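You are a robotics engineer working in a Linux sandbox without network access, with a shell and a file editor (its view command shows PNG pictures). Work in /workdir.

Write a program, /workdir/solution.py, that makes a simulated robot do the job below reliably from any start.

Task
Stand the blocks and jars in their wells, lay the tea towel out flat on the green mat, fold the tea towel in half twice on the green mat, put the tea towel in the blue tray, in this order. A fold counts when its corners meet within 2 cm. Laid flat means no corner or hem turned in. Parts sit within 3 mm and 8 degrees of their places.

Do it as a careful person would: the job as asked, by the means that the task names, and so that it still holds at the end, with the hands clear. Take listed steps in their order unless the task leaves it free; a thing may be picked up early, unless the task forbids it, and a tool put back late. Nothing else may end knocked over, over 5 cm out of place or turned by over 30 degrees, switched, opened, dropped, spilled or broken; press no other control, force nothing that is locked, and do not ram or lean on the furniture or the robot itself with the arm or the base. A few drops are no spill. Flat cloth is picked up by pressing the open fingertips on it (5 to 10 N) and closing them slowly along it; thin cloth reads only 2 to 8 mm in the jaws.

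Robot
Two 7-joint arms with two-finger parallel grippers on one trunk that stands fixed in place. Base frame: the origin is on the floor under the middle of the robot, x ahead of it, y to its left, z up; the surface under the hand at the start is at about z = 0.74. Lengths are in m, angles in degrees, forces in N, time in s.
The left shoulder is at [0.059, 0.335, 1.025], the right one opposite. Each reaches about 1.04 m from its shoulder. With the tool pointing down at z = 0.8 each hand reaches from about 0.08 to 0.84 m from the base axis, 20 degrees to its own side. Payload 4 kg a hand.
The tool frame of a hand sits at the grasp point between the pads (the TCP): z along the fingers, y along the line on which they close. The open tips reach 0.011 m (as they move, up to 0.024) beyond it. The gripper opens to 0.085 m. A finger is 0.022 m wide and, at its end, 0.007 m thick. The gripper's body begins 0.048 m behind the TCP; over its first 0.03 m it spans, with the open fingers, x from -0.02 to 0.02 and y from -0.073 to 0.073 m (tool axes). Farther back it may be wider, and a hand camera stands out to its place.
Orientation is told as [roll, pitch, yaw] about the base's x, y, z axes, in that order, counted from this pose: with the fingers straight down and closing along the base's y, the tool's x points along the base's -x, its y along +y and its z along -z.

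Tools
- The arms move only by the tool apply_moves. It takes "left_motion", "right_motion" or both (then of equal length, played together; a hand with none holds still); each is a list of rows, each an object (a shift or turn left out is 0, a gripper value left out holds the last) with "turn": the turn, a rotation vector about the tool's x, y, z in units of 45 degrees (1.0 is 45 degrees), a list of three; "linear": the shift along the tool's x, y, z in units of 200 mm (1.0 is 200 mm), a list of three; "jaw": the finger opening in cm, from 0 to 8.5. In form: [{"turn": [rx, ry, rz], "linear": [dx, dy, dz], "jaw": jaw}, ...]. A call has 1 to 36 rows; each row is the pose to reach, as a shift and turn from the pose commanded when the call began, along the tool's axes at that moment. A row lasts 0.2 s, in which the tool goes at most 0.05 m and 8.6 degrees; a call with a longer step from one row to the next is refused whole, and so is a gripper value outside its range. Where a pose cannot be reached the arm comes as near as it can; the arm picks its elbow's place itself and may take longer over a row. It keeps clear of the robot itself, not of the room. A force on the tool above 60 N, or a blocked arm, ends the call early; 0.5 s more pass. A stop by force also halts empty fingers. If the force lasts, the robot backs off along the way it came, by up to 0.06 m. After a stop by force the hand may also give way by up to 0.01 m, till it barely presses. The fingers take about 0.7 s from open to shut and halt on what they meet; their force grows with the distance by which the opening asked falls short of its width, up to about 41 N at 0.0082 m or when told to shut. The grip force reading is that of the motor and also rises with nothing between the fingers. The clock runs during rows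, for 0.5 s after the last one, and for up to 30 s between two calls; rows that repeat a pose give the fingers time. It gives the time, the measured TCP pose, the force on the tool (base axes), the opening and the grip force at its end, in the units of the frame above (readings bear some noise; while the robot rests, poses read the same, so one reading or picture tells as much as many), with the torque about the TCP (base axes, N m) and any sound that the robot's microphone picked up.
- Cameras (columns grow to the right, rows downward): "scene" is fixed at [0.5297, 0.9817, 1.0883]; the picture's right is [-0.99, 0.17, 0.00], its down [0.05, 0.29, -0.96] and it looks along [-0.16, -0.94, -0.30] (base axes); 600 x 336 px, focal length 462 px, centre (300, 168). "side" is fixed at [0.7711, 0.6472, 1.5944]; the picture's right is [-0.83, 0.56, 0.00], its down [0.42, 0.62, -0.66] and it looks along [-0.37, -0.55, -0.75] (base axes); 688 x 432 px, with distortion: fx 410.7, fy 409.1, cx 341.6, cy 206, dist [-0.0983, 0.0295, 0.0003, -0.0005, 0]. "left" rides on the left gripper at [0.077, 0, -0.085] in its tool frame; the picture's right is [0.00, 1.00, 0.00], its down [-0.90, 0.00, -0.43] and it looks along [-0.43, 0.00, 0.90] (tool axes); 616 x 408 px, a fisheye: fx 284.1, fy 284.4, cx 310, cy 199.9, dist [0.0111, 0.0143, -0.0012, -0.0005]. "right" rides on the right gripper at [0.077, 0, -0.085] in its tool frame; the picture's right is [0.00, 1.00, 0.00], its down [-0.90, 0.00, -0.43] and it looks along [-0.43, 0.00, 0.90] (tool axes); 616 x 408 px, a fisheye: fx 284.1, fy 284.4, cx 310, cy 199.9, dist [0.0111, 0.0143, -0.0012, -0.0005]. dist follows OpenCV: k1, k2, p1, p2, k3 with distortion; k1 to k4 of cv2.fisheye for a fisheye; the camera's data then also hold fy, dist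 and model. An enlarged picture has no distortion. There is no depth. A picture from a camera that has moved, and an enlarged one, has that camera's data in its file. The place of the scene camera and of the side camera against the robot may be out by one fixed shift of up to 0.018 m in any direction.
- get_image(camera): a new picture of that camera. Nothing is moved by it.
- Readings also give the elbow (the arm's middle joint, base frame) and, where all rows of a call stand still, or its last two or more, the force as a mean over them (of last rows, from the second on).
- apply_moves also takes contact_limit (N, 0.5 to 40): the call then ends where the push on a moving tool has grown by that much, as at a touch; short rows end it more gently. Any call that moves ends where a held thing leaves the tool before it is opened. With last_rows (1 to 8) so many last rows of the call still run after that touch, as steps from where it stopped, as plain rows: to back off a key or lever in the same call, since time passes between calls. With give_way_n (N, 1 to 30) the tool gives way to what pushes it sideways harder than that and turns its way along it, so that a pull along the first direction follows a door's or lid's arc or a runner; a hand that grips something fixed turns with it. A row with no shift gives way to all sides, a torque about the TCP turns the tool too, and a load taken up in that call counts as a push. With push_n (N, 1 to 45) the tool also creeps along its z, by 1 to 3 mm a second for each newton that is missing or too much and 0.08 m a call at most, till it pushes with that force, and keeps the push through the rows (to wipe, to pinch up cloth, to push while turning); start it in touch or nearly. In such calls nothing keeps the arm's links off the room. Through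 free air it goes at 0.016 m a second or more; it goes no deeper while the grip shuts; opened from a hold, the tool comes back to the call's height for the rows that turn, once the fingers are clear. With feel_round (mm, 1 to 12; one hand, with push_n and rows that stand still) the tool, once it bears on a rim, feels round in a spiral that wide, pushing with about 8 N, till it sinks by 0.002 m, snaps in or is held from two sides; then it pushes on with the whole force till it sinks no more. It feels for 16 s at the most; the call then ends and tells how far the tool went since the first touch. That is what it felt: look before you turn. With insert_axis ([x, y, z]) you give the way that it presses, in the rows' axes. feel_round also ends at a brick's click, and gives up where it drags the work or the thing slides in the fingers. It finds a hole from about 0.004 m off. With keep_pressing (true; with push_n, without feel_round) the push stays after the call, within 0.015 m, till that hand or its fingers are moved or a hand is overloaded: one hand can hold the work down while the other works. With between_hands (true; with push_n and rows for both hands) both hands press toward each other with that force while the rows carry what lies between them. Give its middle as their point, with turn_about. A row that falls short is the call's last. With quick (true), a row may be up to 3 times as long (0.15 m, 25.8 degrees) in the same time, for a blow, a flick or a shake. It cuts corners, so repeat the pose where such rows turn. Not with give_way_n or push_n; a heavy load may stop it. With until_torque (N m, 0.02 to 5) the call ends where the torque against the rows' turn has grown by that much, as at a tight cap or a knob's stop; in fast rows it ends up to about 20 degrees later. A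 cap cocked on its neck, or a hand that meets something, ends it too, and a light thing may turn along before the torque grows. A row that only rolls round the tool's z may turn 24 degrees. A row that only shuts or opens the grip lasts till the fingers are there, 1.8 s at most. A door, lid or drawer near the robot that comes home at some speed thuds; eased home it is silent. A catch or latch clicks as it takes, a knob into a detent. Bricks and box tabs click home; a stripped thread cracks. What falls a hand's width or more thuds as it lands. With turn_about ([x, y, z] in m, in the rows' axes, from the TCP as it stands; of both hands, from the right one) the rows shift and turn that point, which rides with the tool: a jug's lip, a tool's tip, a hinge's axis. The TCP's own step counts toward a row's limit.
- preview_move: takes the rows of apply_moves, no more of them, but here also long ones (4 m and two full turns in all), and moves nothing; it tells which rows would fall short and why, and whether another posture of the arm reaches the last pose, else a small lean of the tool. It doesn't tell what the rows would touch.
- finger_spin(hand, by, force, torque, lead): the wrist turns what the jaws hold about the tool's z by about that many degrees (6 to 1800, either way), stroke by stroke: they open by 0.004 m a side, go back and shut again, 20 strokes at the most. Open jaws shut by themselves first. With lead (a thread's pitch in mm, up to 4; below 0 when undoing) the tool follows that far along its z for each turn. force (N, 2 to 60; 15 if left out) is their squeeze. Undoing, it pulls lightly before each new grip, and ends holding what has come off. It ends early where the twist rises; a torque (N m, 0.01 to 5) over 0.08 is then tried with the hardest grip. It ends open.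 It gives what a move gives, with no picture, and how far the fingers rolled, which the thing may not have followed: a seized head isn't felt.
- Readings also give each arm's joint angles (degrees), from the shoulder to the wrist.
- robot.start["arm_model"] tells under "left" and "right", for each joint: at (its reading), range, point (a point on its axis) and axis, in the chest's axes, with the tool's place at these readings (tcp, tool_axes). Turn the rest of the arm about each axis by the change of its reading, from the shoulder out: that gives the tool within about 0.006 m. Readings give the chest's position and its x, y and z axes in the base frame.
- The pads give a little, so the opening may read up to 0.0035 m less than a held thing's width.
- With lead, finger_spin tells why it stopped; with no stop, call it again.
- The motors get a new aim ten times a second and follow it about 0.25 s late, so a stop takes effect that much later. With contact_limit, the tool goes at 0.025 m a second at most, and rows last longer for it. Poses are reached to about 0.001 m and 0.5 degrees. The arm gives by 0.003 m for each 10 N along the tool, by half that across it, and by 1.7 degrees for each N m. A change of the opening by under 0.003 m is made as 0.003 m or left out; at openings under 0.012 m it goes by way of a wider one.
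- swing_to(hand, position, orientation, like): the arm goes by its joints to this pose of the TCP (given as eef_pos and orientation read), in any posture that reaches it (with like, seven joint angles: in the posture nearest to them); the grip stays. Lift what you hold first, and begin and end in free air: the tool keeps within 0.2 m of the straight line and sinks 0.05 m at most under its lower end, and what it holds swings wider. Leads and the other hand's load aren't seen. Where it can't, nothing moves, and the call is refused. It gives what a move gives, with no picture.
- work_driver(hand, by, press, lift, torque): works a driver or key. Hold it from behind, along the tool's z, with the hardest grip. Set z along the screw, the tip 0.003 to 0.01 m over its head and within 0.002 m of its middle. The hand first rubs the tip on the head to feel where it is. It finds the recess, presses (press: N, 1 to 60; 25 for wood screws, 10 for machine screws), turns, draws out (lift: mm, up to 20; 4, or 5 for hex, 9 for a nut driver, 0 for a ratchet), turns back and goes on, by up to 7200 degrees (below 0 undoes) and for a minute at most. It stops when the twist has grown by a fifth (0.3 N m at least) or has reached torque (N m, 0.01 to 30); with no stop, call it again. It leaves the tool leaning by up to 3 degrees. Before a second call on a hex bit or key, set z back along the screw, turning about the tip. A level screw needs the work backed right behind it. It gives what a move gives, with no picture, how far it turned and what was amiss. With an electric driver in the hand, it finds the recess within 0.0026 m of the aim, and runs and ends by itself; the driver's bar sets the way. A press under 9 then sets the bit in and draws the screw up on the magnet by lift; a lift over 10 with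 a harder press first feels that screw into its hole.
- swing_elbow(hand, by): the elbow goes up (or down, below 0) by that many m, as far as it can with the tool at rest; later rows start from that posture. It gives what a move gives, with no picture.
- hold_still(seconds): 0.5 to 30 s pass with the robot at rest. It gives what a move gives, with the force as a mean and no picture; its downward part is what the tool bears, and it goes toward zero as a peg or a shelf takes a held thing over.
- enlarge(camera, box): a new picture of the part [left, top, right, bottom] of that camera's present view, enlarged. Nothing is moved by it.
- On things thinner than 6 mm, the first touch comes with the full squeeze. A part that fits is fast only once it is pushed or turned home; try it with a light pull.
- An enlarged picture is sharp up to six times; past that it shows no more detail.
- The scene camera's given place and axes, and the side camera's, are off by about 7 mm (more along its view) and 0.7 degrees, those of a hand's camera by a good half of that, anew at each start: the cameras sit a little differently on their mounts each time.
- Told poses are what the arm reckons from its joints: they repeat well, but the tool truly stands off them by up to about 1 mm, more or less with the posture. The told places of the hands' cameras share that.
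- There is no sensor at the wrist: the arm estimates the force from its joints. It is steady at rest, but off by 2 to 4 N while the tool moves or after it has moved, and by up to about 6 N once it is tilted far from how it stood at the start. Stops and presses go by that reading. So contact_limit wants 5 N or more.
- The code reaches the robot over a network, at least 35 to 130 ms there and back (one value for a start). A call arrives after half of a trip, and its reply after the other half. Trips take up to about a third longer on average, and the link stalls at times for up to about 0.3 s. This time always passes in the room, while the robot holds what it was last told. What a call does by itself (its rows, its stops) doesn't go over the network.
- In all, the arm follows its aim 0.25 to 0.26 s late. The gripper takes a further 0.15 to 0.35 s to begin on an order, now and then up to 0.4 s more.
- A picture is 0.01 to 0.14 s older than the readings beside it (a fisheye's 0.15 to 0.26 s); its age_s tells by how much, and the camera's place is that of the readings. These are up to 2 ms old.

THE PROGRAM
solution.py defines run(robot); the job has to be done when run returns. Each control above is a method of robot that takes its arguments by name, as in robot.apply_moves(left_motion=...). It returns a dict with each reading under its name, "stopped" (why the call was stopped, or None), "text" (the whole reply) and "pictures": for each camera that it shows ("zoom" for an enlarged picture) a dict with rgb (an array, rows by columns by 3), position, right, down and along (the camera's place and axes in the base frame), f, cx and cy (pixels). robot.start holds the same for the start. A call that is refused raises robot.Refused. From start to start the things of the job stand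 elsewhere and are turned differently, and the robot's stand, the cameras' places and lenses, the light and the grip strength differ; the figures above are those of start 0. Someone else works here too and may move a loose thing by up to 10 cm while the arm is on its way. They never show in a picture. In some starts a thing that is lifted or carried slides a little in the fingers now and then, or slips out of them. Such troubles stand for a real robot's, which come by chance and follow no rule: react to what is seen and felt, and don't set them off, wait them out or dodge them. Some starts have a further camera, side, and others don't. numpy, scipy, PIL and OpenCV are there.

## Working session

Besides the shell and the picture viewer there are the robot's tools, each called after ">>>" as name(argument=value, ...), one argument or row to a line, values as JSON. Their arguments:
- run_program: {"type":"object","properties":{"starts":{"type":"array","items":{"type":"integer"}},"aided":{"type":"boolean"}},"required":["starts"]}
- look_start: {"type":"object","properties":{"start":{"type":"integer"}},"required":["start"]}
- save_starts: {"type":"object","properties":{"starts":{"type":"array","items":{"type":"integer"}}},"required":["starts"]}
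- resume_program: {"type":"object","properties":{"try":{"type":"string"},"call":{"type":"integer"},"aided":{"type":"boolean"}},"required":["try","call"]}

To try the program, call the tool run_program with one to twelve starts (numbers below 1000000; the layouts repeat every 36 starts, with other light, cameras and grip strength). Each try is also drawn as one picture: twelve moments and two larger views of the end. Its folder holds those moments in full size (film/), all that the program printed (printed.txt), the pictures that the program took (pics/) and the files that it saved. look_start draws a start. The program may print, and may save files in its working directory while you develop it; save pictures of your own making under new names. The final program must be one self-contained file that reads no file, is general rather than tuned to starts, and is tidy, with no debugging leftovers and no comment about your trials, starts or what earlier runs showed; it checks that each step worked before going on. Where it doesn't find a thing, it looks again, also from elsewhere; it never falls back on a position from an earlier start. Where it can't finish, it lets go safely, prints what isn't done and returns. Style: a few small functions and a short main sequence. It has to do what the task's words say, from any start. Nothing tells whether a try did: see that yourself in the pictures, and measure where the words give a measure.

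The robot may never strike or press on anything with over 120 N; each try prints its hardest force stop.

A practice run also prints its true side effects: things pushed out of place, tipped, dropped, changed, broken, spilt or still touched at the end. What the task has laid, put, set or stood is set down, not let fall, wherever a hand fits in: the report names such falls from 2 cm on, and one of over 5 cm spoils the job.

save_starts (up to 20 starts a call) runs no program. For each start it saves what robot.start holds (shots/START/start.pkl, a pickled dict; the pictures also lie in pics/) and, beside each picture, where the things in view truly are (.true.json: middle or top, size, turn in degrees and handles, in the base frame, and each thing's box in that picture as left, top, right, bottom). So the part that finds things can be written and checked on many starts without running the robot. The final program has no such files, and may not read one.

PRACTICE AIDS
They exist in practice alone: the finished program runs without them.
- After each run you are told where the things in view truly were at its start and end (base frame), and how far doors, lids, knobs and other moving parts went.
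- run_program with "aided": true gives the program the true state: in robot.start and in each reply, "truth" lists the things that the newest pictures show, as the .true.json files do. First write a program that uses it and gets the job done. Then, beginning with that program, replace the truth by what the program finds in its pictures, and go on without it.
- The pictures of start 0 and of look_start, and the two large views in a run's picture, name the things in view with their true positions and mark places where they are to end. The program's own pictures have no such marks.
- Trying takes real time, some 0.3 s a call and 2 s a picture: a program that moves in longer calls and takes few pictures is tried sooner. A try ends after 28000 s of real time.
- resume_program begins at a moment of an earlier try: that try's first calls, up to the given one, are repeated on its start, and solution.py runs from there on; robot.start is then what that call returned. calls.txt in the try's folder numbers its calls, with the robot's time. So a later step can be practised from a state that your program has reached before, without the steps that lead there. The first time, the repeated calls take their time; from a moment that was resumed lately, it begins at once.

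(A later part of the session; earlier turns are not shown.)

```bash
cd /workdir; cat bx.sh; wc src/*.py; cat src/towel.py
```

```text
cd /workdir; cat src/{core,vision,seeing,parts,towel,dev,xlib,$1}.py > solution.py; python3 /tmp/names.py solution.py | head -1
   247   1266  10827 src/core.py
    99    435   7152 src/dev.py
   107    595   6063 src/dev0.py
    14     27    721 src/e1.py
     6     26    595 src/e10.py
     8     19    354 src/e11.py
    30    124   2093 src/e12.py
    36    121   2582 src/e13.py
    12     25    616 src/e14.py
    42    103   2724 src/e15.py
     7     17    313 src/e16.py
    23     72   1388 src/e17.py
    28     70   1771 src/e2.py
    43    129   2554 src/e3.py
     8     31    432 src/e4.py
    17     59    783 src/e5.py
    10     28    474 src/e6.py
    14     61    834 src/e7.py
    32    102   2033 src/e8.py
    13     37    592 src/e9.py
    19     76    760 src/main.py
    32    125   2013 src/off.py
   291   1610  14853 src/parts.py
   332   2197  18376 src/seeing.py
   822   5216  45188 src/towel.py
   257   1360  12025 src/vision.py
    20     93   1518 src/x.py
   115    377   8376 src/xlib.py
  2684  14401 148010 total


# ---------------------------------------------------------------- seeing the towel

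TOWEL_LONG, TOWEL_SHORT = 0.456, 0.316
ONCE_FOLDED, TWICE_FOLDED = (TOWEL_LONG / 2, TOWEL_SHORT), (TOWEL_LONG / 2, TOWEL_SHORT / 2)
STRIPE_INSET = 0.019
TRAY_SIZE, TRAY_FLOOR, TRAY_TOP = np.array([0.215, 0.28]), 0.744, 0.77
PRINT_PITCH = np.array([0.0845, 0.088])
PRINT = np.array(list(product(range(-2, 3), range(-1, 2)))) * PRINT_PITCH


@dataclass
class Tip:
    """A point of the towel's outline. At a true corner `hem` runs along the striped hem and `side` down the other."""
    place: np.ndarray
    hem: np.ndarray
    side: np.ndarray
    likeness: float

    @property
    def is_corner(self):
        return self.likeness > 0.75


@dataclass
class Hem:
    """A long hem of the spread towel: its left and right ends, the spot where most cloth is missing, and how much."""
    ends: tuple
    worst: np.ndarray
    fault: float

    @property
    def middle(self):
        return (self.ends[0].place + self.ends[1].place) / 2

    @property
    def length(self):
        return np.linalg.norm(self.ends[0].place - self.ends[1].place)

    @property
    def outward(self):
        return -unit(self.ends[0].side + self.ends[1].side)


def cloth_colours(rgb, view):
    """Which of a view's colours are the towel's orange, and which its pale ground; glare on the table is paler too."""
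    red, blue = tints(rgb)
    glare = rgb[..., 1] > 250 * view.gain[1]
    return (red > 0.75) & (blue < -0.1), (red > 0.22) & (blue > 0.06 * glare) & (rgb[..., 1] > 10)


class Towel:
    """The towel as seen from above."""

    def __init__(self, view, mat, spot, z=TABLE_Z + 0.002):
        self.top = top = TopView(view, spot + 0.06 * mat.ahead, (0.68, 0.80), z)
        rgb, local = cv2.GaussianBlur(top.rgb, (0, 0), 0.8), mat.local(top.xy)
        on_table = top.clear & (local[..., 0] > -MAT_SIZE[0] / 2 - 0.02) & (local[..., 1] < MAT_SIZE[1] / 2 + 0.008)
        self.orange, pale = (colour & on_table for colour in cloth_colours(rgb, view))
        self.mask = ndimage.binary_fill_holes(largest(opened(~opened(~(pale | self.orange), 5), 5)))
        self.area = self.mask.sum() * 1e-6
        if self.area < 0.006:
            raise Trouble("the towel is not in view")
        self.orange &= self.mask
        self.dark = self.mask & (rgb[..., 1] < 0.5 * np.median(rgb[self.mask, 1]))
        self.rim = top.place(outline(self.mask))
        self.middle = top.xy[self.mask].mean(0)
        self.is_cut_off = ndimage.binary_dilation(self.mask, iterations=6)[~top.clear].any()
        self.motifs = self.find_motifs()
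        self.own, self.seen = self.place_motifs()
        self.tips = list(self.find_tips(22, 125))
        self.tips += [tip for tip in self.find_tips(50, 120)
                      if all(np.linalg.norm(tip.place - other.place) > 0.035 for other in self.tips)]
        self.corners = [tip for tip in self.tips if tip.is_corner]
        self.hems = [self.hem_by_print(row) for row in (-1, 1) if len(self.own)]

    def find_tips(self, arm, widest):
        """The points at which the outline, taken `arm` millimetres to either side, makes an angle under `widest`."""
        run = np.concatenate([[0], np.cumsum(np.linalg.norm(np.diff(self.rim, axis=0), axis=1))])
        rim = np.column_stack([np.interp(np.arange(0, run[-1], 0.001), run, self.rim[:, k]) for k in (0, 1)])
        rim = ndimage.gaussian_filter1d(rim, 1.0, axis=0, mode="wrap")
        on, back = (np.roll(rim, -steps, axis=0) - rim for steps in (arm, -arm))
        angle = np.degrees(np.arctan2(on[:, 1] * back[:, 0] - on[:, 0] * back[:, 1], (on * back).sum(1))) % 360
        for i in np.flatnonzero((angle == ndimage.minimum_filter1d(angle, 35, mode="wrap")) & (angle < widest)):
            sides = [unit(rim[(i + (arm + 8) * way) % len(rim)] - rim[(i + (arm - 16) * way) % len(rim)]) for way in (1, -1)]
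            options = [Tip(rim[i], hem, side, self.corner_likeness(rim[i], hem, side))
                       for hem, side in (sides, sides[::-1])]
            yield max(options, key=lambda tip: tip.likeness)

    def corner_likeness(self, place, hem, side):
        """Near 1 for a right angle with the stripe along `hem`; more if the print is in its place, less if too near."""
        def orange(along, inward):
            return self.top.read(self.orange, place + along[:, None, None] * hem + inward[:, None] * side)
        along = np.linspace(0.005, 0.035, 11)
        stripe = orange(along, STRIPE_INSET + np.linspace(-0.004, 0.004, 9)).max(1).mean()
        stray = orange(along, np.array([0.006, 0.033])).mean()
        pumpkin = orange(np.linspace(0.05, 0.075, 6), np.linspace(0.06, 0.085, 6)).mean()
        too_near = orange(np.linspace(0.004, 0.026, 6), np.linspace(0.055, 0.085, 6)).mean()
        return stripe - stray - 2 * max(abs(hem @ side) - 0.25, 0) + 0.3 * min(pumpkin, 0.5) - min(3 * too_near, 0.5)

    def find_motifs(self):
        """The middles of the printed pumpkins and bats."""
        labels, _ = ndimage.label(ndimage.binary_fill_holes(self.orange | self.dark))
        spots = [self.top.xy[box][labels[box] == i + 1] for i, box in enumerate(ndimage.find_objects(labels))]
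        return np.array([spot.mean(0) for spot in spots if len(spot) > 120 and np.ptp(spot, axis=0).max() < 0.05
                         and np.linalg.eigvalsh(np.cov(spot.T))[0] > 0.0026 ** 2]).reshape(-1, 2)

    def frame(self):
        """The middle of the smallest rectangle round the towel and the direction of its side nearest to y."""
        middle, _, angle = cv2.minAreaRect(np.float32(self.rim * 1000))
        return np.array(middle) / 1000, direction(wrap(angle, 90) + 90)

    def nearest(self, point):
        """The point of the outline that is nearest to the given one."""
        return self.rim[np.argmin(np.linalg.norm(self.rim - point, axis=1))]

    def covers(self, point):
        return self.top.read(self.mask, point[None])[0] > 0.5

    def edge(self, start, way):
        """Where the cloth ends, going from a point on it."""
        line = start + np.arange(0, 0.5, 0.0005)[:, None] * way
        return line[np.argmax(self.top.read(self.mask, line) < 0.5)]

    def stripe_along(self, corner, end):
        """The share of the way from a corner to the other end of its hem on which the stripe shows."""
        inward = left_of(unit(end - corner.place))
        inward *= np.sign(inward @ corner.side)
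        band = np.linspace(corner.place, end, 40)[:, None] + np.linspace(-0.02, 0.05, 36)[:, None] * inward
        return self.top.read(self.orange, band).max(1).mean()

    def long_hem(self, tips):
        """The two ends of a striped hem that lies on top, one of them a true corner; None if there is none."""
        found = []
        for corner, tip in product(tips, repeat=2):
            length, way = np.linalg.norm(tip.place - corner.place), unit(tip.place - corner.place)
            if corner.is_corner and 0.34 < length < TOWEL_LONG + 0.03 and way @ corner.hem > 0.88:
                inward = left_of(way) * np.sign(left_of(way) @ corner.side)
                if not (tip.is_corner and tip.hem @ way < -0.8 and tip.side @ inward > 0):
                    tip = Tip(tip.place, -way, inward, 0.0)
                stripe = self.stripe_along(corner, tip.place)
                if stripe > 0.75 and (tip.is_corner or length > 0.38):
                    found.append((stripe + 0.5 * tip.is_corner + 3 * min(length, 0.45), corner, tip))
        return max(found, key=lambda entry: entry[0])[1:] if found else None

    def ear(self, held, outward):
        """On the towel laid double along its diagonal, the corner whose long hem runs on top to the held one."""
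        tips = [tip for tip in self.tips if 0.3 < np.linalg.norm(held - tip.place) < 0.48 and (tip.place - held) @ outward > 0.06
                and tip.likeness > 0.5 and tip.hem @ unit(held - tip.place) > 0.8
                and self.stripe_along(tip, tip.place + 0.75 * (held - tip.place)) > 0.7]
        return max(tips, key=lambda tip: tip.likeness, default=None)

    def is_folded_to(self, size, slack):
        """Whether the outline is a full rectangle of about that size, so that no layer sticks out or is turned in."""
        box = cv2.minAreaRect(np.float32(self.rim * 1000))
        excess = np.sort(box[1]) / 1000 - np.sort(size)
        gaps = [np.linalg.norm(self.nearest(corner) - corner) for corner in cv2.boxPoints(box) / 1000]
        log('shape', excess * 1000, np.array(gaps).round(3) * 1000, self.area / np.prod(size))
        return np.abs(excess).max() < slack + 0.004 and max(gaps) < slack and (size == ONCE_FOLDED or self.corner_gap() < slack)

    def corner_gap(self):
        """On the twice folded towel, how far the top layer's corner, found by its print, lies back from the outline's."""
        line = self.frame()[1]
        if not len(self.motifs):
            return np.inf
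        outward, pumpkin = left_of(line), self.motifs[np.argmax(self.motifs @ (line + left_of(line) / 2))]
        scan = pumpkin + 0.04 * line + np.arange(0, 0.09, 0.001)[:, None] * outward
        stripe = scan[np.argmax(self.top.read(self.orange, scan) > 0.5)] + 0.002 * outward
        own = np.array([pumpkin @ line + TOWEL_LONG / 2 - 2 * PRINT_PITCH[0], stripe @ outward + STRIPE_INSET])
        rim = self.rim @ np.column_stack([line, outward])
        distances = np.linalg.norm(rim - own, axis=1)
        gap = rim[distances < max(0.03, distances.min() + 0.02)].max(0) - own
        log('gap', gap * 1000)
        return np.linalg.norm(gap)

    def place_motifs(self):
        """Where the motifs belong on the flat towel and where they are seen; none unless most show, in order."""
        bats = self.motifs[self.top.read(ndimage.maximum_filter(self.orange, 15), self.motifs) < 0.5]
        if len(self.motifs) < 9 or not len(bats) or self.area < 0.72 * TOWEL_LONG * TOWEL_SHORT:
            return PRINT[:0], PRINT[:0]
        middle, line = self.frame()
        offsets = self.motifs - min(bats, key=lambda bat: np.linalg.norm(bat - middle))
        distances = cdist(PRINT, offsets @ np.column_stack([line, -left_of(line)]), "chebyshev")
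        found = distances.min(1) < 0.038
        own, seen = PRINT[found], self.motifs[distances.argmin(1)[found]]
        in_order = len(own) >= max(9, len(self.motifs) - 1) and np.abs(pdist(seen) - pdist(own))[pdist(own) < 0.1].max() < 0.02
        return (own, seen) if in_order else (PRINT[:0], PRINT[:0])

    def shear(self):
        """Above 0 if the spread towel's print is drawn out toward the far left corner, below 0 if toward the far right."""
        fit = np.linalg.lstsq(np.insert(self.own, 2, 1, axis=1), self.seen)[0]
        return unit(fit[0]) @ unit(fit[1])

    def is_flatter_than(self, other):
        faults = [sum(hem.fault for hem in towel.hems) if towel.hems else np.inf for towel in (self, other)]
        return faults[0] < faults[1] - 0.005 or self.area > 1.012 * other.area

    def hem_by_print(self, row):
        """The near or the far hem, judged by where the print says it should be."""
        own, seen = self.own, self.seen

        def edge_point(spot):
            """Where a spot of the towel's edge should lie, going by the motifs near it, and the towel's axes there."""
            weights = np.exp(-np.linalg.norm(own - spot, axis=1, keepdims=True) / 0.06)
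            fit = np.linalg.lstsq(weights * np.insert(own - spot, 2, 1, axis=1), weights * seen)[0]
            nearest = np.argmin(np.linalg.norm(own - spot, axis=1))
            axes = np.array([unit(fit[0]), unit(fit[1])])
            return seen[nearest] + (spot - own[nearest]) @ axes, axes

        def missing(point):
            return 0.0 if self.covers(point) else np.linalg.norm(self.nearest(point) - point)

        half = np.array([TOWEL_LONG, row * TOWEL_SHORT]) / 2
        spots = [half * (share, 1) for share in np.linspace(-1, 1, 11)] + [half * (end, share) for end in (1, -1) for share in (0, 0.5)]
        ends, faults = [], [(missing(point), point) for point, _ in map(edge_point, spots)]
        for end in (1, -1):
            corner, axes = edge_point(half * (end, 1))
            inward = -end * axes[0], -row * axes[1]
            ends.append(Tip(self.nearest(corner - 0.02 * sum(inward)), *inward, 1.0))
            if all(np.linalg.norm(tip.place - corner) > 0.02 for tip in self.corners):
                faults.append((max(missing(corner), 0.0125), corner))
        fault, worst = max(faults, key=lambda entry: entry[0])
        return Hem(tuple(ends), worst, fault)


def is_tray_blue(rgb):
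    red, blue = tints(rgb)
    return (blue > 0.27) & (red < 0.25) & (rgb[..., 2] > 50)


def tray_in(view, spot):
    """The tray, if the view shows its far rim from end to end."""
    top = TopView(view, spot, (0.7, 0.7), TRAY_TOP)
    points = top.xy[largest(opened(is_tray_blue(cv2.GaussianBlur(top.rgb, (0, 0), 1.0)), 5))]
    if len(points) < 3000:
        return None
    square = Frame(np.zeros(2), wrap(cv2.minAreaRect(np.float32(points) * 1000)[2], 90))
    ahead, left = square.local(points).T
    tray = Frame(square.place(ahead.max() - TRAY_SIZE[0] / 2, (left.min() + left.max()) / 2), square.turn)
    log('TRAY', tray.middle, tray.turn, np.ptp(ahead), np.ptp(left))
    return tray if abs(np.ptp(left) - TRAY_SIZE[1]) < 0.02 else None


def tray_shift(view, tray):
    """How far the tray has moved, from a view in which cloth and fingers hide much of it."""
    top = TopView(view, tray.middle, (0.56, 0.56), TRAY_TOP)
    rgb, shifts = cv2.GaussianBlur(top.rgb, (0, 0), 1.0), top.xy - tray.middle
    bare = (tints(rgb)[1] < 0.1) & ~np.any(cloth_colours(rgb, view), axis=0)
    evidence = top.clear * (np.float32(is_tray_blue(rgb)) - bare)
    covered = cv2.filter2D(evidence, -1, np.float32((np.abs(tray.local(top.xy)) < TRAY_SIZE / 2).all(2)), borderType=cv2.BORDER_CONSTANT)
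    shift = shifts.reshape(-1, 2)[np.argmax(covered - 25000 * np.linalg.norm(shifts, axis=2))]
< truncated lines 284-600 >
...orst)[1] > 0 else "right"
        park(self.arms, OTHER[hand])
        start = edge - (min(hem.fault, 0.042) + 0.024) * outward + 0.015 * (unit(towel.middle - edge) @ along) * along
        self.sweep({hand: stroke(start, outward, -180, 1)}, 6)

    def shifts_for(self, hem):
        """How both ends of a hem have to go, sideways and outward, to lie taut in their places on the mat."""
        way = self.mat.ahead * np.sign(hem.outward @ self.mat.ahead)
        goal = self.bed.middle + way * max(TOWEL_SHORT / 2 - 0.003, *((tip.place - self.bed.middle) @ way + 0.003 for tip in hem.ends))
        return [goal + SIDE[hand] * self.mat.left * (TOWEL_LONG / 2 + 0.003) - tip.place for hand, tip in zip(HANDS, hem.ends)]

    def slide(self, hem):
        """Presses on both ends of a hem and draws it taut and to its place; the rest of the towel follows."""
        presses = {hand: Pinch(tip.place + 0.034 * tip.hem + 0.014 * tip.side, tip.hem, width=0.04) for hand, tip in zip(HANDS, hem.ends)}
        self.touch_down(presses)
        shifts, paths = self.shifts_for(hem), {}
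        shares = (0, 0, *np.linspace(0, 1, min(2 + int(max(map(np.linalg.norm, shifts)) / 0.006), 30)))
        for (hand, press), shift in zip(presses.items(), shifts):
            here, goal = self.arms.pose(hand), self.touch_pose(hand, replace(press, middle=press.middle + shift))
            paths[hand] = [here.toward(replace(goal, yaw=here.yaw, jaw=None), share) for share in shares]
        self.arms.play(paths, push_n=5)
        self.rise(0.06)

    def is_on_bed(self, hem):
        return hem.length > TOWEL_LONG - 0.01 and all(
            (np.abs(self.mat.local(tip.place)) < MAT_SIZE / 2 - 0.002).all() and abs(self.bed.local(tip.place)[1]) < TOWEL_LONG / 2 + 0.014
            for tip in hem.ends)

    def can_lay_by(self, ends):
        return bool(ends) and self.can_reach(dict(zip(HANDS, map(corner_pinch, ends))))

    def next_step(self, towel, done):
        """Names what the towel needs next to lie flat on the mat, with the action for it; None if it lies so."""
        hems = sorted(towel.hems, key=lambda hem: hem.fault)
        fault = hems[1].fault if hems else np.inf
        laid = next((step for step in reversed(done) if step in LAYINGS), None)
        slides, wipes, misses = (count_since(done, LAYINGS, step) for step in ("slide", "wipe", "miss"))
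        mishaps, lays = count_since(done, ("slide", *LAYINGS), "mishap"), count_since(done, ["pull"], *LAYINGS)
        allowed = 0.013 if done.count("turn") > 4 else 0.012 if slides > 2 else 0.009
        if fault < allowed and len(towel.seen) == len(PRINT) and all(map(self.is_on_bed, hems)):
            # Sheared this way, the lower layer of the first fold juts out by about what it loses round the second.
            log('shear', towel.shear() * 456)
            if towel.shear() < 0.007 or done.count("turn") > 2 or mishaps:
                return None
            return "turn", lambda: self.lay_by_hem(*hems[0].ends, turn_over=True)
        if hems and laid == "turn":
            hem = min(hems, key=lambda hem: hem.outward @ self.led)
            if 0.013 < hem.fault < 0.065 and misses < 2 and wipes < 6 and not mishaps:
                return "wipe", lambda: self.wipe(towel, hem)
            if self.can_lay_by(hem.ends) and mishaps < 2:
                return "relay", lambda: self.lay_by_hem(*hem.ends)
        may_slide = hems and slides + mishaps - wipes < (5 if fault < max(allowed, 0.012) else 2 if fault < 0.026 and not misses else 0)
        if laid == "relay" and 0.012 < fault < 0.065 and not may_slide and misses < 1 + bool(wipes) and wipes < 6 and not mishaps:
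            return "wipe", lambda: self.wipe(towel, hems[1])
        if may_slide:
            return "slide", lambda: self.slide(max(hems, key=lambda hem: hem.fault + max(map(np.linalg.norm, self.shifts_for(hem)))))
        tips = [tip for tip in towel.tips if self.mat.local(tip.place)[0] > -0.202]
        ends = hems[0].ends if hems and hems[0].fault < 0.02 else towel.long_hem(tips) or ()
        ends = sorted(ends, key=lambda tip: -tip.place @ self.mat.left)
        if self.can_lay_by(ends) and towel.area > 0.06 and lays < 7 and mishaps < 2:
            return "turn" if misses else "relay" if hems else "lay", lambda: self.lay_by_hem(*ends, turn_over=bool(misses))
        holds = self.holds_on(towel, tips)
        return "pull", lambda: self.pull_out(*holds[mishaps // 2 % len(holds)])

    def flatten(self):
        done, towel = [], self.survey()
        while step := self.next_step(towel, done):
            if len(done) >= VAR['steps']:
                raise Trouble("the towel does not lie flat")
            name, action = step
            try:
                action()
            except Trouble as trouble:
                print(f"Trying again: {trouble}.")
                log('TROUBLE', trouble)
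                name = "mishap"
                self.put_down()
            before, towel = towel, self.survey()
            done.append("miss" if name == "wipe" and not towel.is_flatter_than(before) else name)
            log('==', done[-1])
        return towel

    def put_down(self):
        """After a mishap, lowers onto the mat whatever cloth the hands still hold, and lets go."""
        poses = {hand: self.arms.pose(hand) for hand in HANDS if 0.0009 < self.arms.width(hand) < 0.015}
        for hand in HANDS:
            if hand not in poses:
                self.arms.set_jaws({hand: 0.035})
                park(self.arms, hand)
        middle = np.mean([pose.pos for pose in poses.values()] or [np.zeros(3)], axis=0)
        if middle[2] > TOUCH_Z + 0.03:
            path = at(self.bed.place(-0.04), max(middle[2], 0.95)), at(self.bed.place(0.08), TOUCH_Z + 0.015)
            self.arms.move({hand: [reachable(hand, Pose(point + at(pose.pos - middle, 0), pose.yaw)) for point in path]
                            for hand, pose in poses.items()}, step=0.025)
        if poses:
            self.release(poses)

    def check_fold(self, size):
        towel = self.survey()
        dbg_rel(self, 'checked')
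        if not towel.is_folded_to(size, 0.024 if size == ONCE_FOLDED else 0.03):
            raise Trouble("the corners of a fold do not meet")
        return towel

    def fold_across(self, towel):
        """Pinches both long hems at their middles, lifts the towel so that it hangs double and lays it down."""
        near, centre, far = towel.seen[towel.own[:, 0] == 0]
        way, across, pinches = -self.mat.left, unit(far - near), {}
        # On a far mat both hands lean alike, which keeps the near one clear of the far one's arm.
        lean = across * np.degrees(np.arcsin(max(centre[0] - 0.46, 0) / HAND_LENGTH))
        for hand, motif in (("left", far), ("right", near)):
            outward = unit(motif - centre)
            # A leaning fingertip touches with its rear corner, which belongs close to the hem.
            inset = 0.015 - np.clip(0.002 * lean @ outward, 0, 0.008)
            pinches[hand] = Pinch(towel.edge(motif, outward) - inset * outward - VAR['bias'] * way, left_of(across), width=VAR['w1'], lean=lean)
        self.pinch(pinches, 10)
        dbg_1(self, 'pinched')
        self.rise(0.26)
        dbg_1(self, 'hang')
        crease = max(-TOWEL_LONG / 4 - self.mat.middle[1], 0.02 - MAT_SIZE[1] / 2, self.tray_edge + 0.045)
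        self.drape(self.mat.place(np.clip(0.48 - self.mat.middle[0], -0.01, 0.02), crease), way, self.mat.ahead, 0.222, 0.32,
                   lean=lean, lead=0.08)
        dbg_1(self, 'laid')
        self.release()
        return self.check_fold(ONCE_FOLDED)

    def shift(self, by):
        self.arms.go({hand: reachable(hand, self.arms.pose(hand).moved(by)) for hand in HANDS}, step=0.012)

    def is_left_behind(self, hand, outward):
        """Whether cloth still lies on the mat where the fingers have just peeled an edge up."""
        below = self.arms.pose(hand).pos[:2]
        spots = [at(below + out * outward + SIDE[hand] * aside * self.mat.left, TABLE_Z)
                 for out, aside in product(np.linspace(0.038, 0.056, 7), np.linspace(-0.026, 0.004, 11))]
        view = self.eyes[hand].picture(spots[0], 20)
        pixels = view.project(np.array(spots))
        colours = sample(cv2.GaussianBlur(view.rgb, (0, 0), 1.5), pixels[sample(view.clear, pixels) > 0.5])
        dbg_spots(self, view, pixels)
        log('behind', hand, len(colours), np.any(cloth_colours(colours, view), axis=0).sum(), self.arms.width(hand))
        return np.any(cloth_colours(colours, view), axis=0).sum() > 0.3 * max(len(colours), 10)

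    def lay_edge(self, outward, hands=HANDS, gathered=PINCH):
        """Lets the gathered edge spring open, pins it with one finger of each hand and sweeps the other over it."""
        poses = {hand: self.arms.pose(hand) for hand in hands}
        dbg_x(self, 'down')
        self.arms.play({hand: [pose.moved(at(outward * VAR['out'] * share, 0), jaw=0.08 * share) for share in OPENING]
                        for hand, pose in poses.items()})
        dbg_x(self, 'open')
        self.rise(0.045, hands)
        dbg_x(self, 'off')
        self.sweep({hand: stroke(pose.pos[:2] + 0.007 * outward, outward, pose.yaw, 4) for hand, pose in poses.items()},
                   (gathered + 0.005) / 0.014)
        dbg_x(self, 'ironed')

    def lift_far_edge(self, towel):
        """Peels up both layers of the far edge, and tries again if one stays behind; gives the towel as it lay."""
        for attempt in range(5):
            pinches = pinches_on_far_edge(towel)
            outward = -pinches["right"].way
            self.pinch(pinches, 13)
            dbg_x(self, 'pinched', 0.06)
            self.shift(at(-0.035 * outward, 0.05))
            is_loose = attempt < 2 and self.arms.width("left") > pinches["left"].thickest
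            if not any([self.is_left_behind(hand, outward) for hand in HANDS]) and not is_loose:
                return towel
            dbg_x(self, 'missed')
            self.shift(at(0.04 * outward, -0.034))
            self.lay_edge(outward)
            towel = self.check_fold(ONCE_FOLDED)
        raise Trouble("the layers of the towel could not be picked up together")

    def fold_again(self, towel):
        """Takes the far edge of the once folded towel over in an arc and lays it on the near edge."""
        towel = self.lift_far_edge(towel)
        (middle, line), paths = towel.frame(), {}
        near, far = (towel.edge(middle + end * 0.13 * left_of(line), line) for end in (1, -1))
        outward = unit(near - far)
        log('skew', heading(outward) - heading(left_of(line)))
        for hand in HANDS:
            pose = self.arms.pose(hand)
            # The upper layers creep toward the closed end when the towel is drawn along, so they start a little ahead.
            end = towel.edge(pose.pos[:2], outward) - (PINCH - VAR['over']) * outward + 0.001 * line
            lean = pose.lean - (pose.lean @ outward) * outward
            paths[hand] = [reachable(hand, Pose(at(end - back * outward, TOUCH_Z + height), pose.yaw, lean)) for back, height in ARC]
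        self.arms.go(paths, step=0.015)
        self.check_hold(HANDS)
        self.lay_edge(outward)
        return self.check_fold(TWICE_FOLDED)

    def take_closed_end(self, towel):
        """Pinches all four layers at the closed end, in another way if one stays loose; gives the towel's line and the way."""
        park(self.arms, "left")
        order = END_PINCHES[START % 3:3] + END_PINCHES[:START % 3] + END_PINCHES[3:]
        for n, (aside, width) in enumerate(order):
            middle, line = towel.frame()
            pinch = edge_pinch(towel.edge(middle + aside * left_of(line), -line), line, -180, width, 0.0092)
            self.pinch({"right": pinch}, int(width / 0.0037))
            log('END', aside, width, self.arms.width("right") * 1000); dbg_x(self, 'T pinched', 0.05)
            if n < VAR['waste']:
                self.rise(0.04, ["right"]); dbg_x(self, 'T up %d' % (width * 1000), 0.06); self.rise(-0.04, ["right"])
            elif self.arms.width("right") < pinch.thickest or (aside, width) == END_PINCHES[-1]:
                return line, aside, width
            self.rise(0.015, ["right"])
            self.lay_edge(-line, ["right"], width)
            towel = self.look("right", middle)

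    def draw_toward_tray(self, stations, aside, yaw):
        """Takes the right hand through stations along the tray, and follows the tray if that has been moved."""
        for _ in range(3):
            self.arms.go({"right": [reachable("right", Pose(at(self.tray.place(-aside, left), TOUCH_Z + height), yaw))
                                    for left, height in stations]}, step=0.012)
            self.check_hold(["right"])
            shift = tray_shift(self.eyes["right"].picture(self.arms.pose("right").pos, 60), self.tray)
            if np.linalg.norm(shift) < 0.012:
                return
            self.tray, stations = Frame(self.tray.middle + shift, self.tray.turn), stations[-1:]

    def into_tray(self, towel):
        """Draws the folded towel by its closed end low over the rim into the tray; the corners trail untouched."""
        line, aside, width = self.take_closed_end(towel)
        self.rise(0.05, ["right"])
        here = self.arms.pose("right")
        yaw = here.yaw + wrap(heading(self.tray.left) - heading(line))
        self.draw_toward_tray(((self.tray.local(here.pos[:2])[1] - 0.04, 0.075), (0.135, 0.075)), aside, yaw)
        dbg_x(self, 'T rim')
        self.draw_toward_tray(((0.10, 0.055), (0.07, 0.025), (width - 0.136, 0.012)), aside, yaw)
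        dbg_x(self, 'T down')
        self.arms.play({"right": [self.arms.pose("right").moved(at(-0.004 * share ** 2 * self.tray.left, 0), jaw=0.066 * share)
                                  for share in OPENING]})
        self.rise(0.06, ["right"])
        dbg_x(self, 'T off')
        self.tray = self.find_tray()
        towel = self.look("right", self.tray.middle, TRAY_FLOOR + 0.008)
        if max(map(self.gap_to_tray, towel.rim)) > 0.006 or not towel.is_folded_to(TWICE_FOLDED, 0.025):
            raise Trouble("the towel does not lie folded in the tray")

    def finish(self):
        """Flattens, folds and puts away the towel, and begins again from flat if a later step goes wrong."""
        for attempts_left in range(VAR['tries'])[::-1]:
            try:
                towel = self.flatten()
                log('== FLAT')
                towel = self.fold_across(towel)
                log('== FOLD1')
                towel = self.fold_again(towel)
                log('== FOLD2')
                self.tray = self.find_tray()
                return self.into_tray(towel)
            except Trouble as trouble:
                log('TROUBLE', trouble)
                self.put_down()
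                if not attempts_left:
                    raise
                print(f"Trying again: {trouble}.")
```

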